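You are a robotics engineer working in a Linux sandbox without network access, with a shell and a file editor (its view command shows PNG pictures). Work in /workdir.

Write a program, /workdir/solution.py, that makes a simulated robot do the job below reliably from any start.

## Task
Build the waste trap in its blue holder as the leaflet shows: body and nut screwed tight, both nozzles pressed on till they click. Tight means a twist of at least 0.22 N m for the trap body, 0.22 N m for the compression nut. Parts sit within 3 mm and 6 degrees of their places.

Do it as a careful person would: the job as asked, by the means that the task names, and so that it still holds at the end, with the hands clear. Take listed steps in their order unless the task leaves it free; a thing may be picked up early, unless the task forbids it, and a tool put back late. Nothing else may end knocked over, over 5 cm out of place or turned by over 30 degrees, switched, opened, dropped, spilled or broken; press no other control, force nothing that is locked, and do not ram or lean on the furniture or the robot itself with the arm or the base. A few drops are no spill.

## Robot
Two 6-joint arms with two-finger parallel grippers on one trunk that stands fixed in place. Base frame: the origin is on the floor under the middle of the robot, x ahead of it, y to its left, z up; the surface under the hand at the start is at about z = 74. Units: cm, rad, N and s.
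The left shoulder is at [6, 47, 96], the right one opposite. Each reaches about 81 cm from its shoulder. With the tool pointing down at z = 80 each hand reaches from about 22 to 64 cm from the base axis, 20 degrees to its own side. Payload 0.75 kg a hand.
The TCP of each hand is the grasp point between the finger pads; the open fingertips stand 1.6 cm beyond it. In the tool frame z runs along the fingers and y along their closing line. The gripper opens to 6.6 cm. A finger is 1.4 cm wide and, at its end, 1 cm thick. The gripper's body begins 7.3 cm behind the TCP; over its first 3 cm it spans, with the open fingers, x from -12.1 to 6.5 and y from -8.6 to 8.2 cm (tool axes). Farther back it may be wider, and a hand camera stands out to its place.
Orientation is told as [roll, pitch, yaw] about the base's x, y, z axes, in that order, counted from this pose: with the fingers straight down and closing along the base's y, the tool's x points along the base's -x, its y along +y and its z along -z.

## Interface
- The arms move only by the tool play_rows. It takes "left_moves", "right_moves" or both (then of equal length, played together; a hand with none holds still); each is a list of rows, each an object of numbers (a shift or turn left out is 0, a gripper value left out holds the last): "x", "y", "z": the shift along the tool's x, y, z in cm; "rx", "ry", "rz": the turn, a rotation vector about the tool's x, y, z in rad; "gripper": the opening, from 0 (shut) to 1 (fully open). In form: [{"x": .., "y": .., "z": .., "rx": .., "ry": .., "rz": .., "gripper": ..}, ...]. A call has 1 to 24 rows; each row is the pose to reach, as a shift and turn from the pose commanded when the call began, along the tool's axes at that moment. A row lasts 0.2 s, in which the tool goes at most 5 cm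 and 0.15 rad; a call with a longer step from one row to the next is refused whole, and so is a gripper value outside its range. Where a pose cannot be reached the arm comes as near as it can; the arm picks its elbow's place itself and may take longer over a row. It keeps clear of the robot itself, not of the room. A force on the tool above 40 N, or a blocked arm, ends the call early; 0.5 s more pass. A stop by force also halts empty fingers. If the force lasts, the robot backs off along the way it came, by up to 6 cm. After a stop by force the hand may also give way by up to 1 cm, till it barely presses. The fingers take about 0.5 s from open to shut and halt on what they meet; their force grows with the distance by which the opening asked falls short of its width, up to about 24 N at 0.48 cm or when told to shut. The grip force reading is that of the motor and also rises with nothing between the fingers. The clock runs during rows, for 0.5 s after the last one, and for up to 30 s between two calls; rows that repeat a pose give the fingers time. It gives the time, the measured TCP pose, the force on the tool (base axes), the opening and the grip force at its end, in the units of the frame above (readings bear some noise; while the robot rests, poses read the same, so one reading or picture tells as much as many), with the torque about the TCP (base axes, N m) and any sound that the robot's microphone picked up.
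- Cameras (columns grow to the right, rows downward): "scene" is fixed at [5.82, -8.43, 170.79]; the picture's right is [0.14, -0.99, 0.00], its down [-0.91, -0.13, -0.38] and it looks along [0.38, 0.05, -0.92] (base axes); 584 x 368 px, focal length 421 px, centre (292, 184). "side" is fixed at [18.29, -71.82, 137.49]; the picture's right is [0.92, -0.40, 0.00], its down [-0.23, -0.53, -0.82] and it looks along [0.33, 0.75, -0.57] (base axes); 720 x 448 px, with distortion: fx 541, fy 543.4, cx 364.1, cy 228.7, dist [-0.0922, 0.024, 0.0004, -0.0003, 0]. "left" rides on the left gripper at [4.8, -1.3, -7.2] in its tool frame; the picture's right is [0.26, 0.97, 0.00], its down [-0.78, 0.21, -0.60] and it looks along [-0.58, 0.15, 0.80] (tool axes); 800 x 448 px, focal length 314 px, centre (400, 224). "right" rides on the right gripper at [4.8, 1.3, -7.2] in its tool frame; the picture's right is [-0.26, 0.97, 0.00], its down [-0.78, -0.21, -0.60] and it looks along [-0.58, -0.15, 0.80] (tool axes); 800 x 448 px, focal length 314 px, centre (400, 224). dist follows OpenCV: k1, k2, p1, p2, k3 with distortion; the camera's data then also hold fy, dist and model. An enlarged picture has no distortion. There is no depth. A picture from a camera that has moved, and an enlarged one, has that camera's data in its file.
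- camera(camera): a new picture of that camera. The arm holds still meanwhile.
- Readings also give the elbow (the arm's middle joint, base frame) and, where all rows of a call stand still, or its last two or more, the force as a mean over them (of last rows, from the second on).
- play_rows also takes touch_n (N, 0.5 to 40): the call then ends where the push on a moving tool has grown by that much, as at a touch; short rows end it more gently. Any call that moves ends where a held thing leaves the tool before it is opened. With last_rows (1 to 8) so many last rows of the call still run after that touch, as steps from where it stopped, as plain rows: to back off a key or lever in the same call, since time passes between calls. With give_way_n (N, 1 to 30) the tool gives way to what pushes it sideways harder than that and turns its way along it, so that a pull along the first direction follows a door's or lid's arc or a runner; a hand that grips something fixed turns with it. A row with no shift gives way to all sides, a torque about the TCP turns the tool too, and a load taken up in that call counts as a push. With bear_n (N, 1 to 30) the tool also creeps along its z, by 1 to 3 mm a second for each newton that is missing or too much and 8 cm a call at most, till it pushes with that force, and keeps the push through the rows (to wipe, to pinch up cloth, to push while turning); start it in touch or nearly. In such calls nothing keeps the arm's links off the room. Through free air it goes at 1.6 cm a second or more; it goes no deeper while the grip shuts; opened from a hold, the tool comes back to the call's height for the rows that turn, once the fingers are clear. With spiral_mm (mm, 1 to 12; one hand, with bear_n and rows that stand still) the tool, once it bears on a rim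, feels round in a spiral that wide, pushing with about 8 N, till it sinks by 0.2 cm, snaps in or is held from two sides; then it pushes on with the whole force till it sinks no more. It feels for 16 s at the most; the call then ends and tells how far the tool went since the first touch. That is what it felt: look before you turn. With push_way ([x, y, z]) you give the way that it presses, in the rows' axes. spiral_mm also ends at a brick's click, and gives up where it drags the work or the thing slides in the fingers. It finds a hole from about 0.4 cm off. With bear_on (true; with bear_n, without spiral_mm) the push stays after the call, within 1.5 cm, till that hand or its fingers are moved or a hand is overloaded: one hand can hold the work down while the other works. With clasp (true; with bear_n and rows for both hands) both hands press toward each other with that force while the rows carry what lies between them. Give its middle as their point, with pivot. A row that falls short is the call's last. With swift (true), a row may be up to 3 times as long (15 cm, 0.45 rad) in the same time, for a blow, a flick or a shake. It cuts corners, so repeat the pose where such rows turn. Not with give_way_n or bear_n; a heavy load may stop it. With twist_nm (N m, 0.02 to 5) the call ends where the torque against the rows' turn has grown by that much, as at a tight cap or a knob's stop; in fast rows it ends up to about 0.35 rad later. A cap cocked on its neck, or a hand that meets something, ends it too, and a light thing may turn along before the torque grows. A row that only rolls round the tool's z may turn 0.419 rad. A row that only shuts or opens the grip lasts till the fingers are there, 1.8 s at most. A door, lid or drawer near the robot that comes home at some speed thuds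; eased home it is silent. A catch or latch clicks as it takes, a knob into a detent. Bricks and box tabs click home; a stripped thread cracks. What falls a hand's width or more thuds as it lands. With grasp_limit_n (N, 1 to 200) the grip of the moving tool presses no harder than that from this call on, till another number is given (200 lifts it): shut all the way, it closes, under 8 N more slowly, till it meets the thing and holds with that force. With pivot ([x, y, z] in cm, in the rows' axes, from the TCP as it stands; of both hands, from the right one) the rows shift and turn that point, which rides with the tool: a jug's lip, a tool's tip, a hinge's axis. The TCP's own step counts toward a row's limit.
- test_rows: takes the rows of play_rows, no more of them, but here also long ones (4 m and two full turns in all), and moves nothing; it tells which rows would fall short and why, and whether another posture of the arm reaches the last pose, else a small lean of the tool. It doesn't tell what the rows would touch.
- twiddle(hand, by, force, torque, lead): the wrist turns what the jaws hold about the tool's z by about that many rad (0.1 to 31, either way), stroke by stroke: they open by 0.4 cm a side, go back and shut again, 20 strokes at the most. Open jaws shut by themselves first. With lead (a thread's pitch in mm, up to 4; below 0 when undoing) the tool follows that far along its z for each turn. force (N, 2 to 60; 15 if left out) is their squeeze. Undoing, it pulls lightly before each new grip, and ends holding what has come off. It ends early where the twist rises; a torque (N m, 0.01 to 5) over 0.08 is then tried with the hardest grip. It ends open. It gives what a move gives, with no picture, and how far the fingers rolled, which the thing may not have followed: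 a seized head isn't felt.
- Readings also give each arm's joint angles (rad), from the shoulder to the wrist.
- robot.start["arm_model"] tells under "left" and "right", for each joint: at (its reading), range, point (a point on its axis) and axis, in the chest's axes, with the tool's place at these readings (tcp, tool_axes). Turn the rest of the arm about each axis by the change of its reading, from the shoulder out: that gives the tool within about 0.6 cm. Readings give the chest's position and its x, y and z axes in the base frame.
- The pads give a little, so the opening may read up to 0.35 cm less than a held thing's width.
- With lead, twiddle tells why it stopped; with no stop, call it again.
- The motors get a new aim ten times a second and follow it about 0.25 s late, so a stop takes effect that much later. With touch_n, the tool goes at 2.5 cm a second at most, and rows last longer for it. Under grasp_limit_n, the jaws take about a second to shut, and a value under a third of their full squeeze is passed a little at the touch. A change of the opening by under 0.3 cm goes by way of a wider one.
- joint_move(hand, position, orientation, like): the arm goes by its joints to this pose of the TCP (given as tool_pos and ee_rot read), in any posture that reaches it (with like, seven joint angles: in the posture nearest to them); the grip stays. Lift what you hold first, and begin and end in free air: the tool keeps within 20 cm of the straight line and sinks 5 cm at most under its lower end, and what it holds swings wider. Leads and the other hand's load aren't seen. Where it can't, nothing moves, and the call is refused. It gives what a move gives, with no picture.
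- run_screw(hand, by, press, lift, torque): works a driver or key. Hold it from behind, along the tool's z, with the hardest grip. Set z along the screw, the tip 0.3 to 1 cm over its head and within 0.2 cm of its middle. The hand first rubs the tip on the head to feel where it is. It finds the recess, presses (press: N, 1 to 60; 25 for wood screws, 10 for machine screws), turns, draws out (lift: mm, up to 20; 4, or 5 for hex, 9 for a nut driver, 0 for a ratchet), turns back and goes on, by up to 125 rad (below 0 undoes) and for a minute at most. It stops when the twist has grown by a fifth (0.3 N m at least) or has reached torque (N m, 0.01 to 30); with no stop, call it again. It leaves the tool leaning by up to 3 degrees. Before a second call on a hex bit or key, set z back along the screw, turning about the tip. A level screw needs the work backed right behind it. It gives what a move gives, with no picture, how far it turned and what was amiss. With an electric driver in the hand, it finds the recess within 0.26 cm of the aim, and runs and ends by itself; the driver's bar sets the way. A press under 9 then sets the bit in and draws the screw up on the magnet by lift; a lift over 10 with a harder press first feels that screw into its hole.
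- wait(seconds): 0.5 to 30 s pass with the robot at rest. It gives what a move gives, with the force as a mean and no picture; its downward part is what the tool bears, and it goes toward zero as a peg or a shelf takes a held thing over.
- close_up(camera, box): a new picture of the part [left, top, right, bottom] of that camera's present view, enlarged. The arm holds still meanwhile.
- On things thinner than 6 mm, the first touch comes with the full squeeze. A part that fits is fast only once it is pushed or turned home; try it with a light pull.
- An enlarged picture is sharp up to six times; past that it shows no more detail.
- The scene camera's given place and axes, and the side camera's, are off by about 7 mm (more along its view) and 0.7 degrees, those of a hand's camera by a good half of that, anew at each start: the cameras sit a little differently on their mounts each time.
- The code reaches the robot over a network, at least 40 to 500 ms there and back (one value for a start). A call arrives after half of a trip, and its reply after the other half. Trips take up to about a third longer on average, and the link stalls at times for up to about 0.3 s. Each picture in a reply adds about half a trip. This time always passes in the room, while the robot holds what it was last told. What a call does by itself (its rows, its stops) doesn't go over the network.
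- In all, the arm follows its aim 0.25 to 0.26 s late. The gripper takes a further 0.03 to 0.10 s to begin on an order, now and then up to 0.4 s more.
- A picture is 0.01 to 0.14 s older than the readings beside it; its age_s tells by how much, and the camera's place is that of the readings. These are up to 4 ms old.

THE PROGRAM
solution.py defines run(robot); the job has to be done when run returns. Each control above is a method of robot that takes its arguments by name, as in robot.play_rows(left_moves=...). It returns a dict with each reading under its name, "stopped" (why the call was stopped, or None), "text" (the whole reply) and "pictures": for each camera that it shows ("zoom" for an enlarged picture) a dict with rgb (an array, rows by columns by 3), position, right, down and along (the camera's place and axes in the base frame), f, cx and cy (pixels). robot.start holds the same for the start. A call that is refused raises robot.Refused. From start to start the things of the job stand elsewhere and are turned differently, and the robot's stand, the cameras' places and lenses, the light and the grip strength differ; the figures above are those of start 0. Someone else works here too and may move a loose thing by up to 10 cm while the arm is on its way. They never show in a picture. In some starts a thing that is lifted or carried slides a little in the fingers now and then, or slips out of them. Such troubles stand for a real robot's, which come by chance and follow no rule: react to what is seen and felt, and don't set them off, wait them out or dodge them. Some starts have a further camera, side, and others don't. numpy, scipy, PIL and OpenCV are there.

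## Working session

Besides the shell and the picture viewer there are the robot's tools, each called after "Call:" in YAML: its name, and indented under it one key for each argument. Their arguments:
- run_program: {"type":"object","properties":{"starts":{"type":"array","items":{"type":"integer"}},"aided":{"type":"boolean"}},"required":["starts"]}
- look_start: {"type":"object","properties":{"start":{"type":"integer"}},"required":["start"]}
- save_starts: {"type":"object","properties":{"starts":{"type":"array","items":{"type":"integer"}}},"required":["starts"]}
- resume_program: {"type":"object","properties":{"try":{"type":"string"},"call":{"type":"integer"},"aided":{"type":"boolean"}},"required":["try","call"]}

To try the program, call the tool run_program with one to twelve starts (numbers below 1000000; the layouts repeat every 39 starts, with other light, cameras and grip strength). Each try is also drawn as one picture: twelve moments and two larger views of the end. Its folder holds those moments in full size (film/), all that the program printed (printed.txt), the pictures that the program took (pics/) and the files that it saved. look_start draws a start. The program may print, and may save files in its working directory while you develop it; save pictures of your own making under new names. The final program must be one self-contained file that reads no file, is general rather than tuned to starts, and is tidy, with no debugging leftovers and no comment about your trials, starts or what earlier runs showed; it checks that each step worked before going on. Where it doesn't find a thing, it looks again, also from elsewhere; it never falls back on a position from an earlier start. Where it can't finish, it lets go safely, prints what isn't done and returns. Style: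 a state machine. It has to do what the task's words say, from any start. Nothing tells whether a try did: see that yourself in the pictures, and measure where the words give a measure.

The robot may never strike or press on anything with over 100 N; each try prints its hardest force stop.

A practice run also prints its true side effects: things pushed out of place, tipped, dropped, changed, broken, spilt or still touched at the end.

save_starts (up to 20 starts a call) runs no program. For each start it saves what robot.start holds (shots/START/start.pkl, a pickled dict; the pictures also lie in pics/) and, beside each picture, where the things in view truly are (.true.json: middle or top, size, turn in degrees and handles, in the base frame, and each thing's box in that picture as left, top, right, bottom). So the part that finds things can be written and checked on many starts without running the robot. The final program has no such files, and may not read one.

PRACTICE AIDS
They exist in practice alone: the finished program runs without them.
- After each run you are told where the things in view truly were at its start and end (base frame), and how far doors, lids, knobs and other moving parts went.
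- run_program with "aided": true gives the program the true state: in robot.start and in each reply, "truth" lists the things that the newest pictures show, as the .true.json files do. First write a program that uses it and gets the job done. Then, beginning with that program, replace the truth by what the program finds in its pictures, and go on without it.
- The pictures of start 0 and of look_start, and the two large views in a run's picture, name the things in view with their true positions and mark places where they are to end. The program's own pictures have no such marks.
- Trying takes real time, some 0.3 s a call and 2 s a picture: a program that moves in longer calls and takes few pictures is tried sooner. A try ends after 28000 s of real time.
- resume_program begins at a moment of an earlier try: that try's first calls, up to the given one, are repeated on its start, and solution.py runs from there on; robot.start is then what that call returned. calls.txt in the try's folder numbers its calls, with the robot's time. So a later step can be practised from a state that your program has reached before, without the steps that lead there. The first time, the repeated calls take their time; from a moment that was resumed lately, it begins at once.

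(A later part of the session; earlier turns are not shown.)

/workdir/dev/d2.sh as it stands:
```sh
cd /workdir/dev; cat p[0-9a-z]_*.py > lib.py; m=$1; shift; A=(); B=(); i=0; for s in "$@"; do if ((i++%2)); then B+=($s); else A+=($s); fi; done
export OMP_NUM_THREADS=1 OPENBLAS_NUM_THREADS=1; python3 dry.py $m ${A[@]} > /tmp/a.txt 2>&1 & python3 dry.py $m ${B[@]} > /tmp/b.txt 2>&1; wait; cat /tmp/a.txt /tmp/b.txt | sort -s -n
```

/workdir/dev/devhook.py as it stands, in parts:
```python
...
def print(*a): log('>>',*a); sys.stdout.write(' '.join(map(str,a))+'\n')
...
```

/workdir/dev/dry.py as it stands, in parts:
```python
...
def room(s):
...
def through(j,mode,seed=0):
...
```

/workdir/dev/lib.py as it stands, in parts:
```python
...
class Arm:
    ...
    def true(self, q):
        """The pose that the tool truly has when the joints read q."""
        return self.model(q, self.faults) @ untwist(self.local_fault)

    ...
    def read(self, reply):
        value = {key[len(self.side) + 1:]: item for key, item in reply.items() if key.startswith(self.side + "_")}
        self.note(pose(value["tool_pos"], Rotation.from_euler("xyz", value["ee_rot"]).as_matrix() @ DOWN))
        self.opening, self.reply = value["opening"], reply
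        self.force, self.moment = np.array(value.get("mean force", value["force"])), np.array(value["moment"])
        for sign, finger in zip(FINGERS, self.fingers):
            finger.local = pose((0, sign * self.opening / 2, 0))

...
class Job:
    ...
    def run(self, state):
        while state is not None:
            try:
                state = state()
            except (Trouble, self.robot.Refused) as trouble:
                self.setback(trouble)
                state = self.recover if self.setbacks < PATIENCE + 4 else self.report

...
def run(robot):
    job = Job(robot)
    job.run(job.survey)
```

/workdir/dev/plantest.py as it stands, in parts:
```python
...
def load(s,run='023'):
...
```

```bash
cd /workdir/dev; cat p1_solid.py p2_fit.py
```

```text
# ---------------------------------------------------------------- shapes

(NOTHING, MAT, SLATE, SAGE, WHITE, GREY, YELLOW, RED, GREEN, BLUE, BLACK, STEEL) = range(12)


class Lathe:
    """A piece turned about its z axis. The profile runs outward along the foot, up, and in again."""

    def __init__(self, profile, paint, at=None):
        self.paint, self.at = paint, np.eye(4) if at is None else at
        profile = np.array(profile, float)
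        self.a, self.b = profile, np.roll(profile, -1, axis=0)
        run = self.b - self.a
        self.normal = unit(np.stack([run[:, 1], -run[:, 0]], axis=1))
        self.real = np.maximum(self.a[:, 0], self.b[:, 0]) > 1e-6
        ring = [[np.cos(t), np.sin(t)] for t in np.arange(12) * np.pi / 6]
        line = np.vstack([np.linspace(a, b, int(np.linalg.norm(b - a) / 2.5) + 2)[:-1] for a, b in zip(self.a, self.b)])
        self.corners = carry(self.at, [[r * c, r * s, z] for r, z in line for c, s in ring])

    def cast(self, eye, rays):
        """Distance to the first hit of each ray, and the surface normal there."""
        o, d = carry(inverse(self.at), eye), rays @ self.at[:3, :3]
        a, b, n = self.a[self.real], self.b[self.real], self.normal[self.real]
        flat = np.abs(n[:, 0]) < 1e-6
        slope = -n[:, 1] / np.where(flat, 1, n[:, 0])
        r0, dr = a[:, 0] + slope * (o[2] - a[:, 1]), slope * d[:, 2:]
        dd, od = (d[:, :2] ** 2).sum(axis=1, keepdims=True), (d[:, :2] @ o[:2])[:, None]
        A, B, C = dd - dr * dr, od - r0 * dr, o[:2] @ o[:2] - r0 * r0
        with np.errstate(all="ignore"):
            t = (-B - np.sign(n[:, 0]) * np.sqrt(B * B - A * C)) / A
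            t = np.where(flat, (a[:, 1] - o[2]) / d[:, 2:], t)
            r, z = np.sqrt(o[:2] @ o[:2] + 2 * od * t + dd * t * t), o[2] + t * d[:, 2:]
            run = b - a
            share = ((r - a[:, 0]) * run[:, 0] + (z - a[:, 1]) * run[:, 1]) / (run ** 2).sum(axis=1)
            on = np.abs((r - a[:, 0]) * n[:, 0] + (z - a[:, 1]) * n[:, 1]) < 1e-3
            t = np.where(on & (share >= 0) & (share <= 1) & (t > 0), t, np.inf)
        k = t.argmin(axis=1)
        t = t[np.arange(len(k)), k]
        out = unit((o + np.where(np.isfinite(t), t, 0)[:, None] * d)[:, :2])
        return t, np.column_stack([out * n[k, :1], n[k, 1]]) @ self.at[:3, :3].T

    def distance(self, points):
        """How far points are from the piece, with its hollows filled."""
        local, outer = carry(inverse(self.at), points), self.normal[:, 0] > 0.05
        a, b = self.a[outer], self.b[outer]
        beside = np.hypot(local[:, :1], local[:, 1:2]) - np.maximum(a[:, 0], b[:, 0])
        beyond = np.maximum(a[:, 1] - local[:, 2:], local[:, 2:] - b[:, 1])
        inside = np.minimum(np.maximum(beside, beyond), 0)
        return (np.hypot(np.maximum(beside, 0), np.maximum(beyond, 0)) + inside).min(axis=1)

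    def edges(self, eye, gap):
        """Points and tangents along the creases and outlines that may show from eye."""
        o = carry(inverse(self.at), eye)
        far, bearing = np.hypot(o[0], o[1]) + 1e-9, np.arctan2(o[1], o[0])
        points, tangents = [], []
        for i, ((r, z), n, before) in enumerate(zip(self.a, self.normal, np.roll(self.normal, 1, axis=0))):
            if r > 1e-6:
                count = int(np.clip(2 * np.pi * r / gap, 10, 72))
                t = (np.arange(count) + 0.5) * 2 * np.pi / count
                outward = far * np.cos(t) - r
                front, front_before = (m[0] * outward + m[1] * (o[2] - z) > 0 for m in (n, before))
                t = bearing + t[(front | front_before) if n @ before < 0.6 else (front != front_before)]
                points.append(np.column_stack([r * np.cos(t), r * np.sin(t), np.full(len(t), z)]))
                tangents.append(np.column_stack([-np.sin(t), np.cos(t), 0 * t]))
            run = self.b[i] - self.a[i]
            count = int(min(np.hypot(*run) / gap + 0.5, 24))
            if n[0] > 0.05 and count and abs(c := (r - n[1] * (o[2] - z) / n[0]) / far) < 1:
                rz = self.a[i] + np.outer((np.arange(count) + 0.5) / count, run)
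                for t in (bearing + np.arccos(c), bearing - np.arccos(c)):
                    spin = np.array([[np.cos(t), np.sin(t), 0], [0, 0, 1]])
                    points.append(rz @ spin)
                    tangents.append(np.tile(unit(run @ spin), (count, 1)))
        return carry(self.at, np.vstack(points)), np.vstack(tangents) @ self.at[:3, :3].T


class Block:
    """A convex piece with flat faces. With lines, only these pairs of corners count as its edges."""

    def __init__(self, corners, paint, lines=None):
        self.paint, self.corners = paint, np.array(corners, float)
        hull = ConvexHull(self.corners)
        planes = hull.equations
        self.planes = planes[np.unique(planes.round(5) + 0.0, axis=0, return_index=True)[1]]
        if lines is None:
            lines = sorted({tuple(sorted(set(hull.simplices[i]) & set(hull.simplices[j])))
                            for i, near in enumerate(hull.neighbors) for j in near
                            if planes[i, :3] @ planes[j, :3] < 0.995})
        self.lines = [self.corners[list(ends)] for ends in lines]

    def cast(self, eye, rays):
        toward, height = rays @ self.planes[:, :3].T, self.planes[:, :3] @ eye + self.planes[:, 3]
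        with np.errstate(all="ignore"):
            t = -height / toward
        enter = np.where(toward < 0, t, -np.inf)
        first, last = enter.max(axis=1), np.where(toward >= 0, t, np.inf).min(axis=1)
        return np.where((first <= last) & (first > 0), first, np.inf), self.planes[enter.argmax(axis=1), :3]

    def distance(self, points):
        return (points @ self.planes[:, :3].T + self.planes[:, 3]).max(axis=1)

    def edges(self, eye, gap):
        points, tangents = [np.zeros((0, 3))], [np.zeros((0, 3))]
        for a, b in self.lines:
            count = int(min(np.linalg.norm(b - a) / gap + 0.4, 40))
            points.append(a + np.outer((np.arange(count) + 0.5) / max(count, 1), b - a))
            tangents.append(np.tile(unit(b - a), (count, 1)))
        return np.vstack(points), np.vstack(tangents)


def prism(outline, low, high, paint, lines=None):
    return Block([[x, y, z] for z in (low, high) for x, y in outline], paint, lines)


def box(x0, x1, y0, y1, low, high, paint, lines=None):
    return prism([(x0, y0), (x1, y0), (x1, y1), (x0, y1)], low, high, paint, lines)


def hexagon(radius):
    return [(radius * np.cos(t), radius * np.sin(t)) for t in np.arange(6) * np.pi / 3]


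class Solid:
    """A rigid thing made of pieces."""

    def __init__(self, *pieces):
        self.pieces = pieces
        self.corners = np.vstack([piece.corners for piece in pieces])
        self.balls = []
        for piece in pieces:
            middle = (piece.corners.min(axis=0) + piece.corners.max(axis=0)) / 2
            self.balls.append((middle, 1.05 * np.linalg.norm(piece.corners - middle, axis=1).max()))
        self.middle = (self.corners.min(axis=0) + self.corners.max(axis=0)) / 2
        self.radius = np.linalg.norm(self.corners - self.middle, axis=1).max()

    def edges(self, eye, gap):
        points, tangents = zip(*(piece.edges(eye, gap) for piece in self.pieces))
        return np.vstack(points), np.vstack(tangents)


def cast(placed, eye, rays):
    """What unit rays from eye meet among (solid, pose) pairs: distance, normal, paint and index."""
    n = len(rays)
    depth, normal, paint, index = np.full(n, np.inf), np.zeros((n, 3)), np.zeros(n, int), np.full(n, -1)
    for k, (solid, T) in enumerate(placed):
        o, d = carry(inverse(T), eye), rays @ T[:3, :3]
        for piece, (middle, radius) in zip(solid.pieces, solid.balls):
            to = middle - o
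            outside = to @ to - radius ** 2
            near = np.flatnonzero(d @ to > (np.sqrt(outside) if outside > 0 else -np.inf))
            if len(near):
                t, facing = piece.cast(o, d[near])
                first = t < depth[near]
                near = near[first]
                depth[near], normal[near] = t[first], facing[first] @ T[:3, :3].T
                paint[near], index[near] = piece.paint, k
    return depth, normal, paint, index


# ---------------------------------------------------------------- fitting shapes to pictures

class Frame:
    """A pose on a parent frame, or in the base frame. With a solid, it is a thing in the room.

    Its spread tells how far a fit may move it from its mean. With no spread it is fixed."""

    def __init__(self, local, parent=None, solid=None):
        self.local, self.parent, self.solid, self.fitted_spread = local, parent, solid, None
        self.believe(None)

    @property
    def T(self):
        return self.parent.T @ self.local if self.parent else self.local

    def chain(self):
        return self.parent.chain() + [self] if self.parent else [self]

    def hang(self, parent):
        """Makes the frame ride on another one from now on, where it is."""
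        self.local, self.parent = inverse(parent.T) @ self.T if parent else self.T, parent
        self.believe(None)

    def believe(self, spread):
        """Takes six standard deviations in the frame's own axes, or their covariance."""
        self.mean = self.local
        self.spread = np.diag(np.square(spread)) if np.ndim(spread) == 1 else spread

    def drift(self):
        return twist(inverse(self.mean) @ self.local)


# For each paint: the range of its log brightness, its two tints, and how far these scatter.
PAINTS = {
    MAT: (4.2, 4.8, 0.103, -0.006, 0.015),
    SLATE: (3.7, 4.7, -0.083, -0.003, 0.02),
    SAGE: (4.4, 5.1, 0.005, 0.028, 0.01),
    WHITE: (4.75, 5.6, 0.038, 0.002, 0.014),
    GREY: (4.1, 4.95, 0.007, -0.002, 0.013),
    YELLOW: (4.3, 5.2, 0.36, 0.073, 0.045),
    RED: (3.8, 4.8, 0.36, -0.14, 0.05),
    GREEN: (3.7, 4.7, -0.083, 0.225, 0.05),
    BLUE: (3.4, 4.8, -0.31, -0.05, 0.06),
    BLACK: (2.0, 4.0, 0.03, 0.003, 0.025),
    STEEL: (4.7, 5.7, 0.01, 0.0, 0.03),
}
MAT_COLOUR = np.array([112.0, 94.0, 80.0])
USUAL_LIGHT = {MAT: 4.62, SLATE: 4.35, SAGE: 4.9, WHITE: 5.08}


def shades(rgb):
    """Log brightness and two tints of colours."""
    r, g, b = np.moveaxis(rgb, -1, 0)
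    total = r + g + b + 24
    return np.stack([np.log(total / 3), (r - b) / total, (g - (r + b) / 2) / total], axis=-1)


def likeness(shade, paint, shadow=0.0):
    """From 0 to 1: how well shades suit a paint, which may lie in so deep a shadow."""
    low, high, a, b, scatter = PAINTS[paint]
    off = ((np.maximum(low - shadow - shade[..., 0], 0) + np.maximum(shade[..., 0] - high, 0)) / 0.15) ** 2
    off = off + ((shade[..., 1] - a) ** 2 + 2 * (shade[..., 2] - b) ** 2) / scatter ** 2
    return 1 / (1 + (off / 5) ** 2)


class View:
    """A picture and the frame of its camera. The gains undo that camera's brightness and colour cast."""

    def __init__(self, picture, camera, gains=(1, 1, 1)):
        self.camera, self.f = camera, picture["f"]
        self.centre = np.array([picture["cx"], picture["cy"]]) - 0.5
        self.rgb = cv2.GaussianBlur(picture["rgb"] * np.float32(gains), (0, 0), 0.6)
        self.size = np.array(self.rgb.shape[1::-1])
        self.shade, self.maps = shades(self.rgb), {}

    def expose(self, room):
        """Brings the picture to the brightness that the paints of the known things usually have."""
        pixels = np.mgrid[8:self.size[0]:20, 8:self.size[1]:20].reshape(2, -1).T
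        paint = cast([(thing.solid, thing.T) for thing in room], self.camera.T[:3, 3], self.rays(pixels))[2]
        light = lookup(self.shade, pixels)[:, 0]
        lack = np.concatenate([np.zeros(9)] + [usual - light[paint == known] for known, usual in USUAL_LIGHT.items()])
        self.rgb = self.rgb * np.float32(np.exp(np.clip(np.median(lack), -0.5, 0.5)))
        self.shade, self.maps = shades(self.rgb), {}

    def map(self, paint, blur=0):
        """Where the picture has that paint."""
        if (paint, blur) not in self.maps:
            self.maps[paint, blur] = (cv2.GaussianBlur(self.map(paint), (0, 0), blur) if blur
                                      else likeness(self.shade, paint).astype(np.float32))
        return self.maps[paint, blur]

    def project(self, points):
        local = carry(inverse(self.camera.T), points)
        return self.centre + self.f * local[..., :2] / np.maximum(local[..., 2:], 1e-3)

    def rays(self, pixels):
        local = np.column_stack([(pixels - self.centre) / self.f, np.ones(len(pixels))])
        return unit(local) @ self.camera.T[:3, :3].T

    def holds(self, pixels, margin=3):
        return ((pixels > margin) & (pixels < self.size - 1 - margin)).all(axis=-1)


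def camera_pose(picture):
    axes = np.column_stack([picture[k] for k in ("right", "down", "along")])
    return pose(picture["position"], Rotation.from_matrix(axes).as_matrix())


def lookup(image, pixels):
    """The image's values at any array of pixels, with the channels last."""
    count = pixels.size // 2
    flat = np.zeros((count // 256 + 1, 256, 2), np.float32)
    flat.reshape(-1, 2)[:count] = pixels.reshape(-1, 2)
    found = cv2.remap(image, flat, None, cv2.INTER_LINEAR, borderMode=cv2.BORDER_REPLICATE)
    found = found.reshape(flat.size // 2, -1)
    return found[:count].reshape(*pixels.shape[:-1], found.shape[1])


class Outline:
    """Points on the edges of one thing that a view should show, and where it does show them."""

    def __init__(self, view, thing, room, spacing=7.0):
        self.view, self.thing = view, thing
        T, eye = thing.T, view.camera.T[:3, 3]
        self.eye = carry(inverse(T), eye)
        self.gap = spacing * np.linalg.norm(self.eye - thing.solid.middle) / view.f
        points, tangents = thing.solid.edges(self.eye, self.gap)
        pixels = view.project(carry(T, points))
        self.kept = np.flatnonzero(view.holds(pixels))
        self.points, self.pixels = points[self.kept], pixels[self.kept]
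        if not len(self.kept):
            return
        along = unit(view.project(carry(T, self.points + 0.01 * tangents[self.kept])) - self.pixels)
        self.across = np.column_stack([-along[:, 1], along[:, 0]])
        sides = np.vstack([self.pixels + s * self.across for s in (0, -1.0, 1.0)])
        depth, normal, paint, index = (a.reshape(3, len(along), *a.shape[1:]) for a in
                                       cast([(t.solid, t.T) for t in room], eye, view.rays(sides)))
        own = np.linalg.norm(carry(T, self.points) - eye, axis=1)
        depth = np.minimum(depth, 1e4)
        mine = index[1:] == room.index(thing)
        shows = (depth[0] > own - 0.15) & mine.any(axis=0) & (mine | (depth[1:] > own - 0.3)).all(axis=0)
        step = ((paint[1] != paint[2]) | (np.abs(depth[1] - depth[2]) > 0.4 + 6 * own / view.f)
                | ((normal[1] * normal[2]).sum(axis=1) < 0.6))
        good = shows & step
        self.kept, self.points, self.pixels = self.kept[good], self.points[good], self.pixels[good]
        flip = (~mine[0] | (mine[1] & (depth[2] < depth[1])))[good, None]
        self.across = np.where(flip, -self.across[good], self.across[good])
        self.inside, self.outside = np.where(flip, paint[:0:-1, good].T, paint[1:, good].T).T

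    def __len__(self):
        return len(self.kept)

    def search(self, reach):
        """Finds the likeliest edges within reach pixels across each point."""
        steps = np.arange(-reach - 3, reach + 3.01, 0.5)
        line = self.pixels[:, None] + steps[:, None] * self.across[:, None]
        along = self.across[:, None, ::-1] * [1, -1]
        colour = sum(lookup(self.view.rgb, line + s * along) for s in (-1.2, 0, 1.2)) / 3
        change = colour[:, 2:] - colour[:, :-2]
        grey = change.mean(axis=2, keepdims=True)
        strength = np.sqrt(grey[..., 0] ** 2 + 3 * ((change - grey) ** 2).sum(axis=2))
        left, middle, right = strength[:, 4:-6], strength[:, 5:-5], strength[:, 6:-4]
        peak = (middle > left) & (middle >= right)
        offset = steps[6:-6] + 0.25 * (left - right) / np.minimum(left - 2 * middle + right, -1e-6) * peak
        score = peak * middle ** 2 / (middle ** 2 + 4.0 ** 2) * (middle / strength.max(axis=1, keepdims=True).clip(1e-3)) ** 0.5
        shade = shades(colour)
        for paint in set(self.inside):
            rows = self.inside == paint
            inner, outer, hollow = (likeness(shade[rows, k:k - 12], paint, shadow)
                                    for k, shadow in ((1, 0.8 * (paint == GREY)), (11, 0.0), (11, 1.5)))
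            apart = (self.outside[rows] != paint)[:, None]
            score[rows] *= (0.05 + 0.95 * inner) * np.where(apart, 1 - 0.7 * outer, 0.05 + 0.65 * hollow)
        score *= self.view.holds(line[:, 6:-6], 1)
        best = np.argsort(-score, axis=1)[:, :4]
        self.offsets, self.scores = np.take_along_axis(offset, best, 1), np.take_along_axis(score, best, 1)

    def misfit(self, tolerance):
        """Each point's distance from its best edge, and the weight that it deserves."""
        moved = ((self.view.project(carry(self.thing.T, self.points)) - self.pixels) * self.across).sum(axis=1)
        miss = moved[:, None] - self.offsets
        weight = self.scores / (1 + (miss / tolerance) ** 2) ** 2
        best = np.arange(len(miss)), weight.argmax(axis=1)
        return miss[best], weight[best]

    def local(self):
        return carry(inverse(self.view.camera.T) @ self.thing.T, self.points)

    def pull(self):
        """How each point's pixel moves across its edge as the point moves before the camera."""
        local = self.local()
        slant = (self.across * local[:, :2]).sum(axis=1) / local[:, 2]
        return np.column_stack([self.across, -slant]) * (self.view.f / local[:, 2:])

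    def motions(self):
        """For each loose frame, how its six freedoms move each point before the camera."""
        local, found = self.local(), {}
        for end, sign in ((self.thing, 1), (self.view.camera, -1)):
            for frame in loose_frames([end]):
                T = inverse(self.view.camera.T) @ frame.T
                axes = np.broadcast_to(T[:3, :3].T, (len(local), 3, 3))
                motion = np.concatenate([axes, np.cross(axes, (local - T[:3, 3])[:, None])], axis=1)
                found[frame] = found.get(frame, 0) + sign * motion
        return found

    def slopes(self):
        pull = self.pull()
        return {frame: np.einsum("nij,nj->ni", motion, pull) for frame, motion in self.motions().items()}


def loose_frames(ends):
    return list(dict.fromkeys(frame for end in ends for frame in end.chain() if frame.spread is not None))


def adjust(outlines, frames, tolerance, noise=1.5):
    """One Gauss-Newton step of the frames toward the edges found and toward their beliefs."""
    place = {frame: slice(6 * i, 6 * i + 6) for i, frame in enumerate(frames)}
    H, g = np.zeros((6 * len(frames),) * 2), np.zeros(6 * len(frames))
    for frame, at in place.items():
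        H[at, at] = np.linalg.inv(frame.spread)
        g[at] = H[at, at] @ frame.drift()
    for outline in outlines:
        miss, weight = outline.misfit(tolerance)
        weight = weight / max(noise, tolerance) ** 2
        slopes = {frame: slope for frame, slope in outline.slopes().items() if frame in place}
        for frame, slope in slopes.items():
            g[place[frame]] += slope.T @ (weight * miss)
            for other, other_slope in slopes.items():
                H[place[frame], place[other]] += slope.T @ (weight[:, None] * other_slope)
    covariance = np.linalg.inv(H)
    for frame, at in place.items():
        frame.local, frame.fitted_spread = frame.local @ untwist(-covariance[at] @ g), covariance[at, at]


def fit(views, things, room, reaches=(10, 5, 3), frames=None):
    """Moves the loose frames until the things' edges lie on those in the views."""
    if frames is None:
        frames = loose_frames([view.camera for view in views] + list(things))
    for reach in reaches:
        outlines = [o for view in views for thing in things if len(o := Outline(view, thing, room))]
        for outline in outlines:
            outline.search(reach)
        for share in (0.7, 0.5, 0.35, 0.25):
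            adjust(outlines, frames, max(share * reach, 0.8))


def align(view, things, room, frame, seed=0, blurs=(12, 8, 5, 3, 2), tries=400):
    """Searches one frame's whole spread for the pose that puts the things' outlines on their paints."""
    dice, centre, scatter = np.random.default_rng(seed), np.zeros(6), frame.spread
    for blur in blurs:
        steps = dice.multivariate_normal(centre, scatter, tries, method="eigh")
        steps[0], score = centre, np.zeros(tries)
        for thing in things:
            outline = Outline(view, thing, room, 9.0)
            if not len(outline) or not (rim := outline.inside != outline.outside).any():
                continue
            local = outline.local()[rim] + np.einsum("ki,nij->knj", steps, outline.motions()[frame][rim])
            pixels = view.centre + view.f * local[..., :2] / np.maximum(local[..., 2:], 0.5)
            for paint in set(outline.inside[rim]):
                rows = outline.inside[rim] == paint
                aside, image = (1 + 0.7 * blur) * outline.across[rim][rows], view.map(paint, blur)
                step = lookup(image, pixels[:, rows] - aside) - lookup(image, pixels[:, rows] + aside)
                score += step.sum(axis=(1, 2)) / np.sqrt(rim.sum() + 10)
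        drift = frame.drift() + steps
        best = steps[np.argsort(0.02 * (drift @ np.linalg.inv(frame.spread) * drift).sum(axis=1) - score)[:tries // 16]]
        frame.local = frame.local @ untwist(best[:5].mean(axis=0))
        scatter = 1.5 * np.cov(best.T) + 0.1 * scatter


def guesses(view, things, room, frame, count=3, reach=24, tries=3000):
    """A few different poses within one frame's spread that bring the things' outlines onto edges."""
    steps = np.random.default_rng(0).multivariate_normal(np.zeros(6), frame.spread, tries, method="eigh")
    score, moves = np.zeros(tries), [np.zeros((tries, 1))]
    for outline in (o for thing in things if len(o := Outline(view, thing, room))):
        outline.search(reach)
        moves.append(steps @ outline.slopes()[frame].T)
        miss = moves[-1][..., None] - outline.offsets
        score += (outline.scores / (1 + (miss / 3) ** 2) ** 2).max(axis=2).sum(axis=1)
    moves, found = np.hstack(moves), []
    for _ in range(count):
        found.append(frame.local @ untwist(steps[best := score.argmax()]))
        score[np.sqrt(np.mean((moves - moves[best]) ** 2, axis=1)) < 3] = -1
    return found
```

```bash
cd /workdir/runs/026_start117; python3 -c "
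import cv2,numpy as np
a=[cv2.imread(f'v_{n}.jpg') for n in ('016','018','040','042')]
cv2.imwrite('/tmp/m.png',np.vstack([np.hstack(a[:2]),np.hstack(a[2:])]))
"; cat ../../dev/nt.py; cat ../../dev/sh.py; cat ../../dev/rt.py; cat ../../dev/plantest.py | head -30
```

```text
# nozzle perception test on the pictures of run 024
import re; DBG=0
exec(open('/workdir/dev/rt.py').read().split("if __name__")[0])
def pics(run,s):
    d=f'/workdir/runs/{run}_start{s}'; ns=[int(l.split()[0]) for l in open(d+'/calls.txt') if l.split()[-1] in('camera','close_up')]
    fs=[f for f in sorted(glob.glob(d+'/pics/*.png'),key=lambda f:int(f.rsplit('/',1)[1].split('_')[0])) if not f.rsplit('/',1)[1].startswith('000')]
    assert len(ns)==len(fs),(len(ns),len(fs)); return dict(zip(ns,fs))
def picture(g):
    p=json.load(open(g[:-3]+'json')); p['rgb']=cv2.imread(g)[:,:,::-1].copy(); return p
class Cam:
    def __init__(s,f): s.f=f
    def camera(s,camera): return {'pictures':{camera:picture(s.f)}}
def overlay(view,room,t,size=400):
    im=np.clip(255*(view.rgb[:,:,::-1]/255)**.7,0,255).astype(np.uint8); c=view.project(t.middle); k=size/240
    A=np.array([[k,0,size/2-k*c[0]],[0,k,size/2-k*c[1]]]); im=cv2.warpAffine(im,A,(size,size),flags=cv2.INTER_CUBIC)
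    for u in room:
        o=Outline(view,u,room,4.)
        if not len(o): continue
        o.search(3); w=o.misfit(2.5)[1]
        for p,v in zip(o.pixels,w): cv2.circle(im,tuple((A@np.r_[p,1]).round().astype(int).tolist()),1,(0,255,0) if v>.3 else (0,0,255),-1)
    return im
def episodes(run,s,name):
    """(choose n, [(state, look n, opening)])"""
    out=[];st=None;op=6.6
    for l in open(f'/workdir/runs/{run}_start{s}/log.txt'):
        if m:=re.match(r'([a-z_]+) \[(\d+)\] t=\S+ (\w*)',l):
            st=m[1]
            if st=='choose': cur=[]; op=None; out+=[(int(m[2]),cur)]*(m[3]==name and os.path.exists(f'/workdir/runs/{run}_start{s}/ck_{int(m[2]):03d}_choose.pkl'))
        elif m:=re.match(r'  \. grip (\S+)',l): op=float(m[1])
        elif m:=re.match(r'  \. look (\d+)',l): cur.append((st,int(m[1]),op))
    return out
def setop(a,o):
    a.opening=o
    for sign,f in zip(FINGERS,a.fingers): f.local=pose((0,sign*o/2,0))
def play(run,s,name,ims):
    P=pics(run,s)
    for n,looks in episodes(run,s,name):
        if not looks: continue
        f=f'/tmp/plan_{run}_{s}_{n}.pkl'
        j=ck(run,s,n)
        if os.path.exists(f): i,k,hold,goal,det=Loader(open(f,'rb')).load(); j.way=Transfer(0,j.room.things[i],j.arms[k],hold,goal,det); j.part,j.arm=j.way.thing,j.way.arm
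        else:
            j.plan(); Saver(open(f,'wb')).dump((j.room.things.index(j.part),j.arms.index(j.arm),j.way.hold,j.way.goal,j.way.detour))
        a,p,room=j.arm,j.part,j.room; txt=''
        for st,k,op in looks:
            if not P[k].endswith(a.side+'.png') or st in('search','set_down'): break
            a.robot=Cam(P[k])
            if op is None: setop(a,OPEN if k==looks[0][1] else j.way.hold.wide); p.doubt(*((.5,.05,.05,.1) if k==looks[0][1] else (.2,.03,.03,.05))); loos=[p]
            elif st=='check':
                setop(a,OPEN); a.held=None; p.hang(j.base); p.local=pose((j.step.aside,0,j.step.seat)); p.doubt(.1,.3,.02,.1); j.base.doubt(.03,.01,.004,.06); loos=[p,j.base]
            else:
                if not a.held: p.hang(a.tool); p.local=inverse(j.way.hold.T); a.held=p; setop(a,op)
                p.loosen(a.tool.T@pose(PINCH),[.15,.05,.15,.01,.04,.04]); loos=[p]
                if st=='hover': j.base.doubt(.03,.01,.004,.04); loos+=[j.base]
            L0=p.local; v=room.look(a,*loos); m0=agreement(v,p,room.in_sight()); m=room.pin(v,p); d=twist(inverse(L0)@p.local)
            txt+=f' {st[0]}{k}:{m0:.2f}'+(f'>{m:.2f}' if m!=m0 else '')+(f'({np.linalg.norm(d[:3]):.2f},{np.degrees(np.linalg.norm(d[3:5])):.0f}d)' if np.linalg.norm(d[:3])>.12 or np.linalg.norm(d[3:5])>.035 else '')
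            ims[s,k]=overlay(v,room.in_sight(),p)
            a.robot=None; a.reply=None; Saver(open(f'/tmp/st/{p.name}_{s}_{k}_{st[0]}{int(op is not None)}.pkl','wb')).dump((j,P[k],np.degrees(j.way.hold.pitch),m))
        print(s,f'{np.degrees(j.way.hold.pitch):.0f}',txt,flush=True)
if __name__=='__main__':
    ims={}
    for name in sys.argv[1].split(','):
        print(name)
        for s in map(int,sys.argv[2:]): play('024',s,name,ims)
    pickle.dump(ims,open(os.environ.get('IMS','/tmp/ims.pkl'),'wb'))
import pickle,sys,cv2,numpy as np
ims=pickle.load(open('/tmp/ims.pkl','rb')); L=[ims[tuple(map(int,a.split(':')))] for a in sys.argv[1:]]
L+=[0*L[0]]*(-len(L)%4); cv2.imwrite('/tmp/m.png',np.vstack([np.hstack(L[i:i+4]) for i in range(0,len(L),4)]))
import sys; sys.argv=sys.argv[:1]+sys.argv[1:]
exec(open('/workdir/dev/plantest.py').read().split("def load(")[0])
np.set_printoptions(precision=2,suppress=True,linewidth=200)
def ck(run,s,n):
    f=[f for f in sorted(glob.glob(f'/workdir/runs/{run}_start{s}/ck_*choose.pkl')) if int(f.split('ck_')[1][:3])<=n][-1]
    return Loader(open(f,'rb')).load()
def put(arm,q): arm.q=q; arm.tool.local=arm.true(q)
def case(run,s,n):
    j=ck(run,s,n); j.plan(); w=j.way; a=w.arm; p=w.thing
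    print(s,n,p.name,a.side,'pitch',np.degrees(w.hold.pitch).round(),'score',round(w.score,2))
    T=p.T@w.hold.T; goal=a.joints(shifted(T,5*away(T)))
    t=time.time(); r=route(a,goal,j.room.obstacles()); print('  fetch',r and len(r),f'{time.time()-t:.1f}s',a.q,goal, arm_clearance(a,a.q,j.room.obstacles(),3),arm_clearance(a,goal,j.room.obstacles(),3))
    put(a,a.joints(T)); p.hang(a.tool); a.held=p; a.opening=w.hold.width; put(a,a.joints(shifted(T,2.8*UP)))
    goal=a.joints(j.aim(j.step.entry+2.0)); ob=j.room.obstacles(p)
    if goal is None: print('  out of reach'); return j
    t=time.time(); r=route(a,goal,ob); print('  hover',r and len(r),f'{time.time()-t:.1f}s',a.q,goal,arm_clearance(a,a.q,ob,3),arm_clearance(a,goal,ob,3))
    return j,a,goal,ob
if __name__=='__main__':
    for s,n in [(83,230),(80,364),(85,420),(86,390),(88,351),(90,422),(79,458),(78,391)]: case('024',s,n)
import sys,json,glob,pickle,time,os
src=open('/workdir/dev/lib.py').read(); hook=open('/workdir/dev/devhook.py').read()
hook=hook[:hook.index("@wrapped(Room,'look')")]+hook[hook.index('class Saver'):hook.index('def save(')]
exec(src+hook); del print
np.set_printoptions(precision=1,suppress=True,linewidth=200)
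def load(s,run='023'):
    job=Loader(open(sorted(glob.glob(f'/workdir/runs/{run}_start{s}/ck_*choose.pkl'))[0],'rb')).load()
    new=Job.__new__(Job); r=type('R',(),{})(); r.start=pickle.load(open(f'/workdir/shots/{s%39}/start.pkl','rb')); new.__init__(r)
    for a,b in zip(new.arms,job.arms): a.faults=b.faults; a.q=a.home; a.tool.local=a.true(a.q)
    new.room.holder=job.room.holder; new.room.things=job.room.things
    for t in new.room.things: t.__dict__={**Thing(t.name,t.local).__dict__,**t.__dict__}
    for t in new.room.things:
        if t.name=='valve' and lean(t.T)>2.5: t.local=resting('valve',t.middle,np.eye(3))
        if t.name=='pipe' and t.T[2,3]>76 and lean(t.T)<.2: t.local=shifted(t.T,UP*(74.78-t.T[2,3]))
    return new
def through(job,only=None):
    out=''
    while job.steps:
        job.study=lambda *b:None; t0=time.time()
        if only and job.step.name not in only: job.part=job.room.loose(job.step.name)[0]; job.way=Transfer(0,goal=job.place(job.step.seat,np.pi/2))
        else:
          try: job.plan()
          except Trouble as e: out+=f' !!{job.step.name} NO PLAN'; job.part=job.room.loose(job.step.name)[0]; job.way=Transfer(0,goal=job.place(job.step.seat,np.pi/2))
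          else:
            w=job.way; out+=f" {w.thing.name[:3]}{('>' if lean(w.goal)<.6 else '~') if w.detour else ''}{w.arm.side[0]}{np.degrees(w.hold.pitch):.0f}"+(f'({w.score:.1f})' if w.score<-1 else '')+(f'[{time.time()-t0:.0f}s]' if time.time()-t0>6 else '')
        p=job.part
        if job.way.detour: p.local=settled(p.name,job.way.goal); job.detours+=1; continue
        p.local=job.place(job.step.seat,-np.pi/2 if p.name=='body' else heading(job.way.goal)); p.hang(job.base); p.built=True; job.steps.pop(0); job.detours=0
    return out
if not hasattr(Job,'plan'): Job.plan=Job.choose
```

View /tmp/m.png

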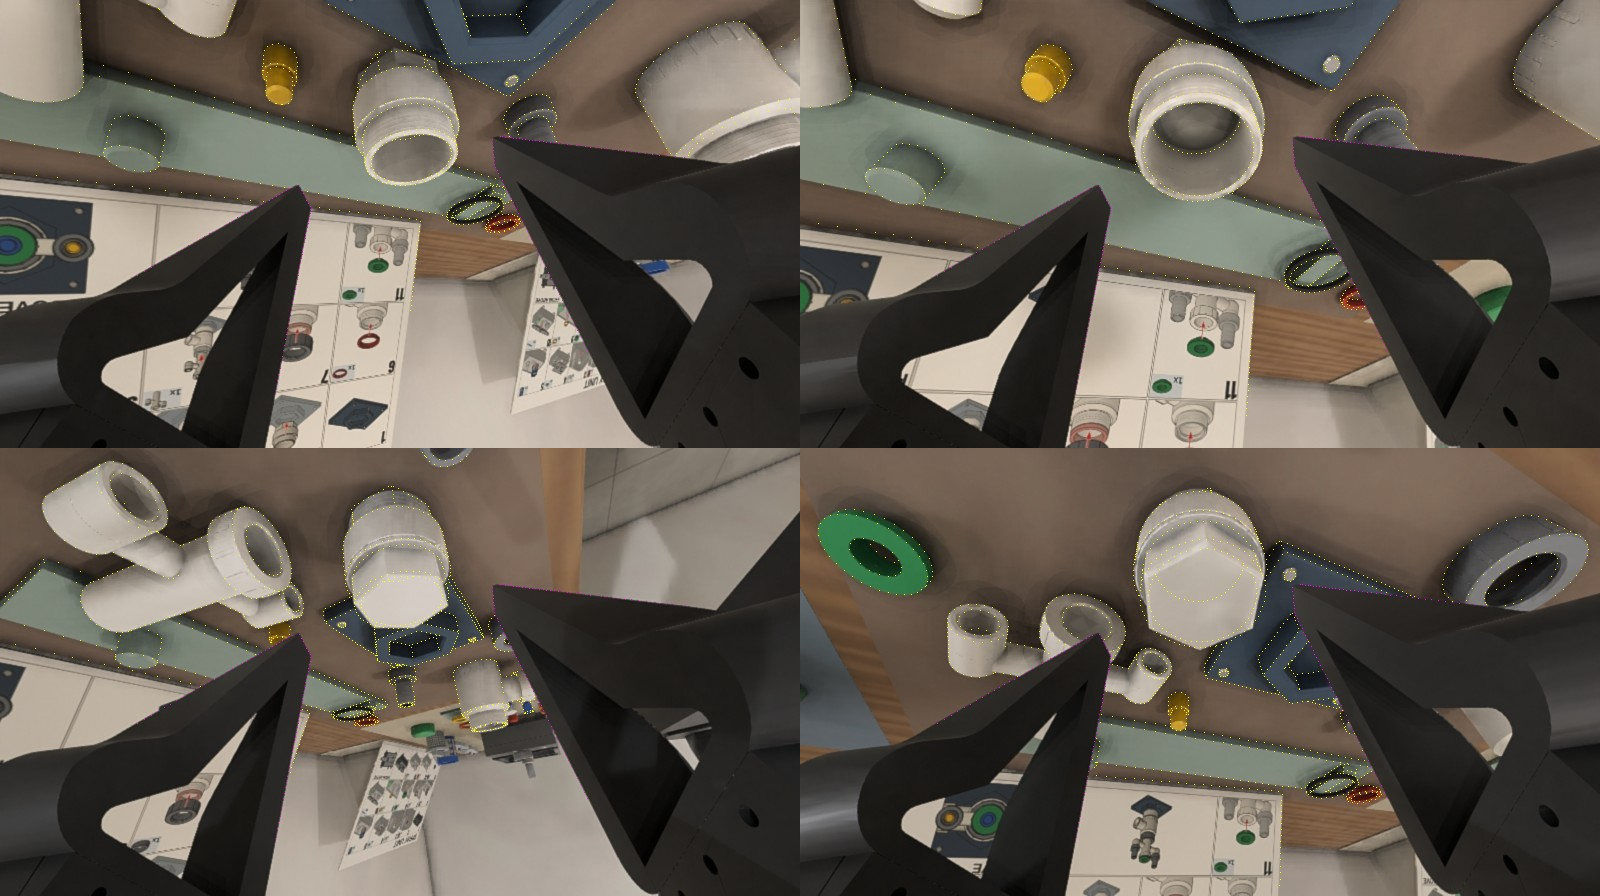

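```bash
cd /workdir/runs; for d in $(ls -d 0[12]*_start*); do f=$d/log.txt; [ -f $f ] || continue; ev=$(awk '/^[a-z_]+ \[[0-9]+\]/{st=$1; nm=$4; next} /left the tool/&&(st=="hover"||st=="fetch"||st=="set_down"){printf " OUT:%s", nm} /\? pin .*moved/&&(st=="hover"||st=="set_down"){s=$0; sub(/.*moved \[ */,"",s); sub(/\].*/,"",s); split(s,a," "); if(a[3]<-0.25) printf " %s(%s)", nm, a[3]}' $f); n=$(grep -c '^hover' $f); [ $n -gt 0 ] && echo "$d hovers=$n $ev"; done
```

```text
022_start18 hovers=12 
024_start101 hovers=21  pipe(-0.96)
024_start78 hovers=8 
024_start79 hovers=20 
024_start80 hovers=22  nozzle(-0.6)
024_start81 hovers=12 
024_start83 hovers=17 
024_start85 hovers=14 
024_start86 hovers=20 
024_start87 hovers=11 
024_start88 hovers=14 
024_start90 hovers=13 
024_start93 hovers=12 
026_start117 hovers=8  OUT:bottom bottom(-0.59)
026_start118 hovers=12 
026_start121 hovers=12 
026_start123 hovers=12 
026_start124 hovers=12 
026_start126 hovers=12 
026_start127 hovers=12 
026_start128 hovers=12  pipe(-0.63)
026_start131 hovers=13  bottom(-0.36) nut(-0.41)
026_start136 hovers=12 
026_start137 hovers=12 
026_start138 hovers=13 
```

```bash
cd /workdir/dev; time bash d2.sh fallen:bottom 0 1 2 3 4 5 6 7 8 9 10 11 12 13 14 15
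```

```text
0  <bot 180 at [9,4]> bod>l0(-2.8)[30s] noz>l6(-2.8)[25s] bot~l-123(-3.0)[36s] bot~l-95(-2.3)[36s] botl60(-1.6)
1  <bot 90 at [4,4]> botl43
2  <bot 180 at [-5,20]> noz>r6(-3.0)[42s] bot~r140(-2.1)[8s] botl-43
3  <bot 90 at [-3,4]> botr49
4  <bot 90 at [-3,11]> botl49
5  <bot 90 at [0,0]> botl43
6  <bot 90 at [-7,-11]> botl-49(-2.2)[44s]
7  <bot 180 at [-3,10]> bod>l0(-2.7)[37s] bot~l-123(-2.2) botl60
8  <bot 90 at [-1,1]> botr49
9  <bot 90 at [-3,15]> bot~l-106(-2.0) botl49
10  <bot 90 at [1,16]> botl-49
11  <bot 0 at [15,27]> botl11
12  <bot 90 at [-4,5]> botl43
13  <bot 180 at [0,9]> cat>l6(-2.6)[49s] cat>l6(-2.6)[32s] cat>l6(-2.6)[25s] cat>l6(-2.6)[30s] cat>l6(-2.6)[30s] cat>l6(-2.6)[29s] !!bottom
14  <bot 90 at [4,-11]> pip>l29(-2.7)[30s] bot~l112(-2.4)[20s] botl49
15  <bot 180 at [-2,9]> bot~l140(-2.2)[10s] botl-43
real	4m55.367s
user	9m24.989s
sys	0m0.495s
```

```bash
cd /workdir/dev; cat > /tmp/prof.py <<'E'
import sys,cProfile,pstats
sys.argv=['x']
__name__='m'
exec(open('/workdir/dev/dry.py').read())
j=room(7)
cProfile.run("print(through(j,'fallen:bottom',7))",'/tmp/p.out')
pstats.Stats('/tmp/p.out').sort_stats('cumtime').print_stats(28)
E
OMP_NUM_THREADS=1 python3 /tmp/prof.py | cut -c1-150; cat smoke.py | head -80
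```

```text
 <bot 180 at [-3,10]> bod>l0(-2.7)[35s] bot~l-123(-2.2)[9s] botl60
Mon Dec 21 15:28:22 2026    /tmp/p.out

         11971135 function calls (11129805 primitive calls) in 47.691 seconds

   Ordered by: cumulative time
   List reduced from 222 to 28 due to restriction <28>

   ncalls  tottime  percall  cumtime  percall filename:lineno(function)
        1    0.000    0.000   47.691   47.691 {built-in method builtins.exec}
        1    0.000    0.000   47.691   47.691 <string>:1(<module>)
        1    0.002    0.002   47.691   47.691 <string>:40(through)
        3    0.000    0.000   44.648   14.883 <string>:1684(plan)
     29/3    0.005    0.000   38.141   12.714 <string>:1554(plan)
        7    0.035    0.005   32.435    4.634 <string>:1537(stagings)
    18504    8.561    0.000   29.452    0.002 <string>:1336(clearance)
        1    0.000    0.000   26.424   26.424 <string>:1674(unblock)
    14107    0.062    0.000   19.547    0.001 <string>:1474(gap)
       43    0.256    0.006   19.041    0.443 <string>:1522(spots)
1827796/986573    0.469    0.000   17.637    0.000 {built-in method builtins.max}
    90173    0.666    0.000   17.347    0.000 <string>:1444(ease)
    34/31    0.000    0.000   17.285    0.558 <string>:1488(best_of)
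        4    0.000    0.000   14.876    3.719 <string>:1696(<genexpr>)
      139    2.655    0.019   11.936    0.086 <string>:1508(direct)
       31    0.000    0.000   10.831    0.349 <string>:1495(__init__)
      792    0.010    0.000   10.615    0.013 {built-in method builtins.sorted}
       68    0.007    0.000   10.601    0.156 <string>:1552(<genexpr>)
       31    0.022    0.001   10.265    0.331 <string>:1503(rated)
    11926    0.128    0.000   10.256    0.001 <string>:1464(pick_ease)
  1033994    8.325    0.000    8.325    0.000 {method 'reduce' of 'numpy.ufunc' objects}
    36630    0.524    0.000    6.336    0.000 <string>:976(joints)
        5    0.000    0.000    4.777    0.955 <string>:1652(planner)
   216405    2.309    0.000    4.515    0.000 <string>:54(inverse)
   224559    3.973    0.000    4.087    0.000 <string>:58(carry)
   406244    1.363    0.000    3.791    0.000 <string>:46(pose)
    36630    1.592    0.000    3.356    0.000 <string>:918(solve)


# state machine against a crude kinematic robot: smoke.py FAULTRATE rooms...
exec(open('/workdir/dev/dry.py').read().split("if __name__")[0])
RATE=float(ARGS[0])
class Fake:
    class Refused(Exception): pass
    def __init__(s,j,seed):
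        s.j=j; s.dice=np.random.default_rng(seed); s.cmd={a.side:a.q.copy() for a in j.arms}; s.q=dict(s.cmd); s.op={a.side:OPEN for a in j.arms}; s.n=0; s.turned=0; s.rim=False; s.rows=0; s.snapped=set()
    def play_rows(s,left_moves=None,right_moves=None,twist_nm=None):
        j=s.j; a=j.arms[left_moves is None]; rows=left_moves or right_moves; k=a.side; s.n+=1; s.rows+=len(rows); text=''; M=0; stopped=None
        assert 1<=len(rows)<=24
        T0=a.linkage.tool(s.cmd[k]); last=np.eye(4); q5=s.q[k][5]
        for r in rows:
            D=untwist(np.array([r.get(c,0.) for c in('x','y','z','rx','ry','rz')])); d=twist(inverse(last)@D); last=D
            if np.linalg.norm(d[:3])>5 or np.linalg.norm(d[3:])>(.419 if np.linalg.norm(d[3:5])<.01 else .15): print('   REFUSE',d); raise s.Refused('long row')
            q=a.linkage.solve(T0@D); s.cmd[k]=q; s.q[k]=np.clip(s.q[k],q-DEAD_BAND,q+DEAD_BAND)
        if 'gripper' in r:
            s.op[k]=r['gripper']*OPEN
            if r['gripper']==0: s.op[k]=(GRIPS[j.part.name][0] if sys._getframe(4).f_code.co_name=='screw' else j.way.hold.width)-.1 if s.dice.random()>RATE else 0; s.rim=s.dice.random()<RATE
        if a.held and j.steps and a.held.name==j.step.name:
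            if len(rows)>10 and s.dice.random()<RATE/4: s.op[k]=0; stopped='left the tool'
            T=a.linkage.tool(s.q[k]); P=pose((-j.step.aside,0,0))@inverse(j.base.T)@a.true(s.q[k])@a.held.local
            floor=j.step.caught+.1 if s.rim else j.step.rest
            if j.step.fastening=='thread':
                if twist_nm or s.turned>17: s.turned+=abs(s.q[k][5]-q5)
                floor=max(floor-s.turned*.052,j.step.seat); M=.45*(s.turned>15.5)
            if np.linalg.norm(P[:2,3])<1 and P[2,3]<floor:
                if j.step.fastening=='click' and not s.rim and P[2,3]<floor-1 and len(j.steps) not in s.snapped: text='heard: snap'; s.snapped.add(len(j.steps))
                s.q[k]=a.linkage.solve(shifted(T,(floor-P[2,3])*UP))
        elif j.steps and j.step.fastening!='thread': s.turned=0
        T=a.linkage.tool(s.q[k])
        return {k+'_tool_pos':T[:3,3],k+'_ee_rot':Rotation.from_matrix(T[:3,:3]@DOWN).as_euler('xyz'),k+'_opening':s.op[k],k+'_force':[0,0,0],k+'_moment':[0,0,M],'stopped':stopped,'text':text}
Room.look=lambda s,arm,*a:None
Room.pin=lambda s,v,t:.6 if F.dice.random()>RATE/3 else .1
Room.overview=lambda s:None
hexagon_turn=lambda *a:0.
find=lambda *a:(0,None)
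def revise(s,v):
    for n in s.missing():
        t=Thing(n,np.eye(4)); t.local=free_spot(F.j,t,np.eye(3),s.holder.T[:3,3],F.dice,20); s.things.append(t)
Room.revise=revise
for s in map(int,ARGS[1:]):
    j=room(s%25); F=Fake(j,s); j.robot=j.room.robot=F; j.arm=j.arms[0]; j.make_room=lambda:None
    for a in j.arms: a.robot=F
    j.run(j.choose); print(s,'calls',F.n,'rows',F.rows,flush=True)
```

```bash
cd /workdir; python3 - <<'E'
import pickle,json
s=pickle.load(open('shots/0/start.pkl','rb'))
print(s['arm_model']['right']['range'])
for f in ['shots/0/pics/000_scene.true.json']:
    import glob
    for g in glob.glob('shots/0/**/*scene*.true.json',recursive=True):
        d=json.load(open(g)); 
        for u in (d if isinstance(d,list) else d.get('things',d)): print(str(u)[:220])
E
```

```text
[[-3.05433, 3.05433], [-1.81514, 1.22173], [0.0, 0.0], [0.03491, 3.10669], [-3.05433, 3.05433], [-1.8326, 2.19911], [-3.05433, 3.05433]]
{'name': 'trap bottom', 'centre': [49.5, -4.0, 76.8], 'size': [5.6, 5.6, 5.6], 'yaw': -172.0, 'tilt': 0, 'foot_top_z': [74.0, 79.6], 'box': [286, 154, 308, 180]}
{'name': 'crumb catcher', 'centre': [35.6, 22.6, 76.5], 'size': [4.0, 4.0, 5.0], 'yaw': 2.0, 'tilt': 0, 'foot_top_z': [74.0, 79.0], 'box': [170, 197, 189, 215]}
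{'name': 'large seal', 'centre': [58.5, 11.0, 75.8], 'size': [5.8, 5.8, 0.5], 'yaw': -90.0, 'tilt': 0, 'foot_top_z': [75.6, 76.1], 'box': [234, 120, 256, 140]}
{'name': 'cone washer', 'centre': [62.0, 19.9, 74.4], 'size': [4.3, 4.3, 0.9], 'yaw': 166.0, 'tilt': 0, 'foot_top_z': [74.0, 74.9], 'box': [207, 109, 224, 124]}
{'name': 'inlet pipe', 'centre': [49.1, -19.0, 75.9], 'size': [12.1, 4.2, 11.5], 'yaw': 82.0, 'tilt': 87, 'foot_top_z': [72.7, 79.1], 'box': [329, 157, 379, 204]}
{'name': 'check valve', 'centre': [50.7, -10.4, 75.4], 'size': [1.6, 1.6, 2.8], 'yaw': 53.0, 'tilt': 0, 'foot_top_z': [74.0, 76.8], 'box': [319, 166, 326, 175]}
{'name': 'check valve', 'centre': [38.7, -14.2, 74.8], 'size': [1.6, 1.6, 2.8], 'yaw': -107.0, 'tilt': 90, 'foot_top_z': [73.7, 75.9], 'box': [327, 211, 337, 224]}
{'name': 'inlet washer', 'centre': [43.8, -27.9, 74.6], 'size': [4.0, 4.0, 1.2], 'yaw': -88.0, 'tilt': 0, 'foot_top_z': [74.0, 75.2], 'box': [382, 199, 398, 214]}
{'name': 'trap body', 'centre': [38.4, 12.8, 77.9], 'size': [8.9, 5.8, 7.8], 'yaw': 165.0, 'tilt': 0, 'foot_top_z': [74.0, 81.8], 'box': [204, 177, 237, 218]}
{'name': 'compression nut', 'centre': [33.2, 2.5, 75.1], 'size': [5.3, 5.3, 2.2], 'yaw': -124.0, 'tilt': 0, 'foot_top_z': [74.0, 76.2], 'box': [248, 216, 271, 240]}
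{'name': 'hose nozzle', 'centre': [47.5, 5.7, 76.2], 'size': [3.2, 3.2, 4.4], 'yaw': 93.0, 'tilt': 0, 'foot_top_z': [74.0, 78.4], 'box': [251, 163, 264, 180]}
{'name': 'hose nozzle', 'centre': [36.1, -16.6, 76.2], 'size': [3.2, 3.2, 4.4], 'yaw': 133.0, 'tilt': 0, 'foot_top_z': [74.0, 78.4], 'box': [333, 221, 348, 237]}
{'name': 'cloth rail', 'centre': [39.9, -42.7, 74.7], 'size': [16.8, 1.8, 14.4], 'yaw': -90.0, 'tilt': 88, 'foot_top_z': [73.5, 75.8], 'box': [414, 202, 486, 267]}
{'name': 'white jet', 'centre': [33.7, 29.4, 74.6], 'size': [1.6, 1.6, 1.3], 'yaw': -90.0, 'tilt': 0, 'foot_top_z': [74.0, 75.3], 'box': [147, 206, 155, 214]}
{'name': 'parts board', 'centre': [58.5, -4.0, 75.5], 'size': [38.0, 7.2, 3.0], 'yaw': -90.0, 'tilt': 0, 'foot_top_z': [74.0, 77.0], 'box': [228, 118, 376, 162]}
{'name': 'hub nut', 'centre': [40.0, 30.0, 74.9], 'size': [3.3, 3.3, 1.8], 'yaw': -90.0, 'tilt': 0, 'foot_top_z': [74.0, 75.8], 'box': [148, 182, 163, 193]}
```

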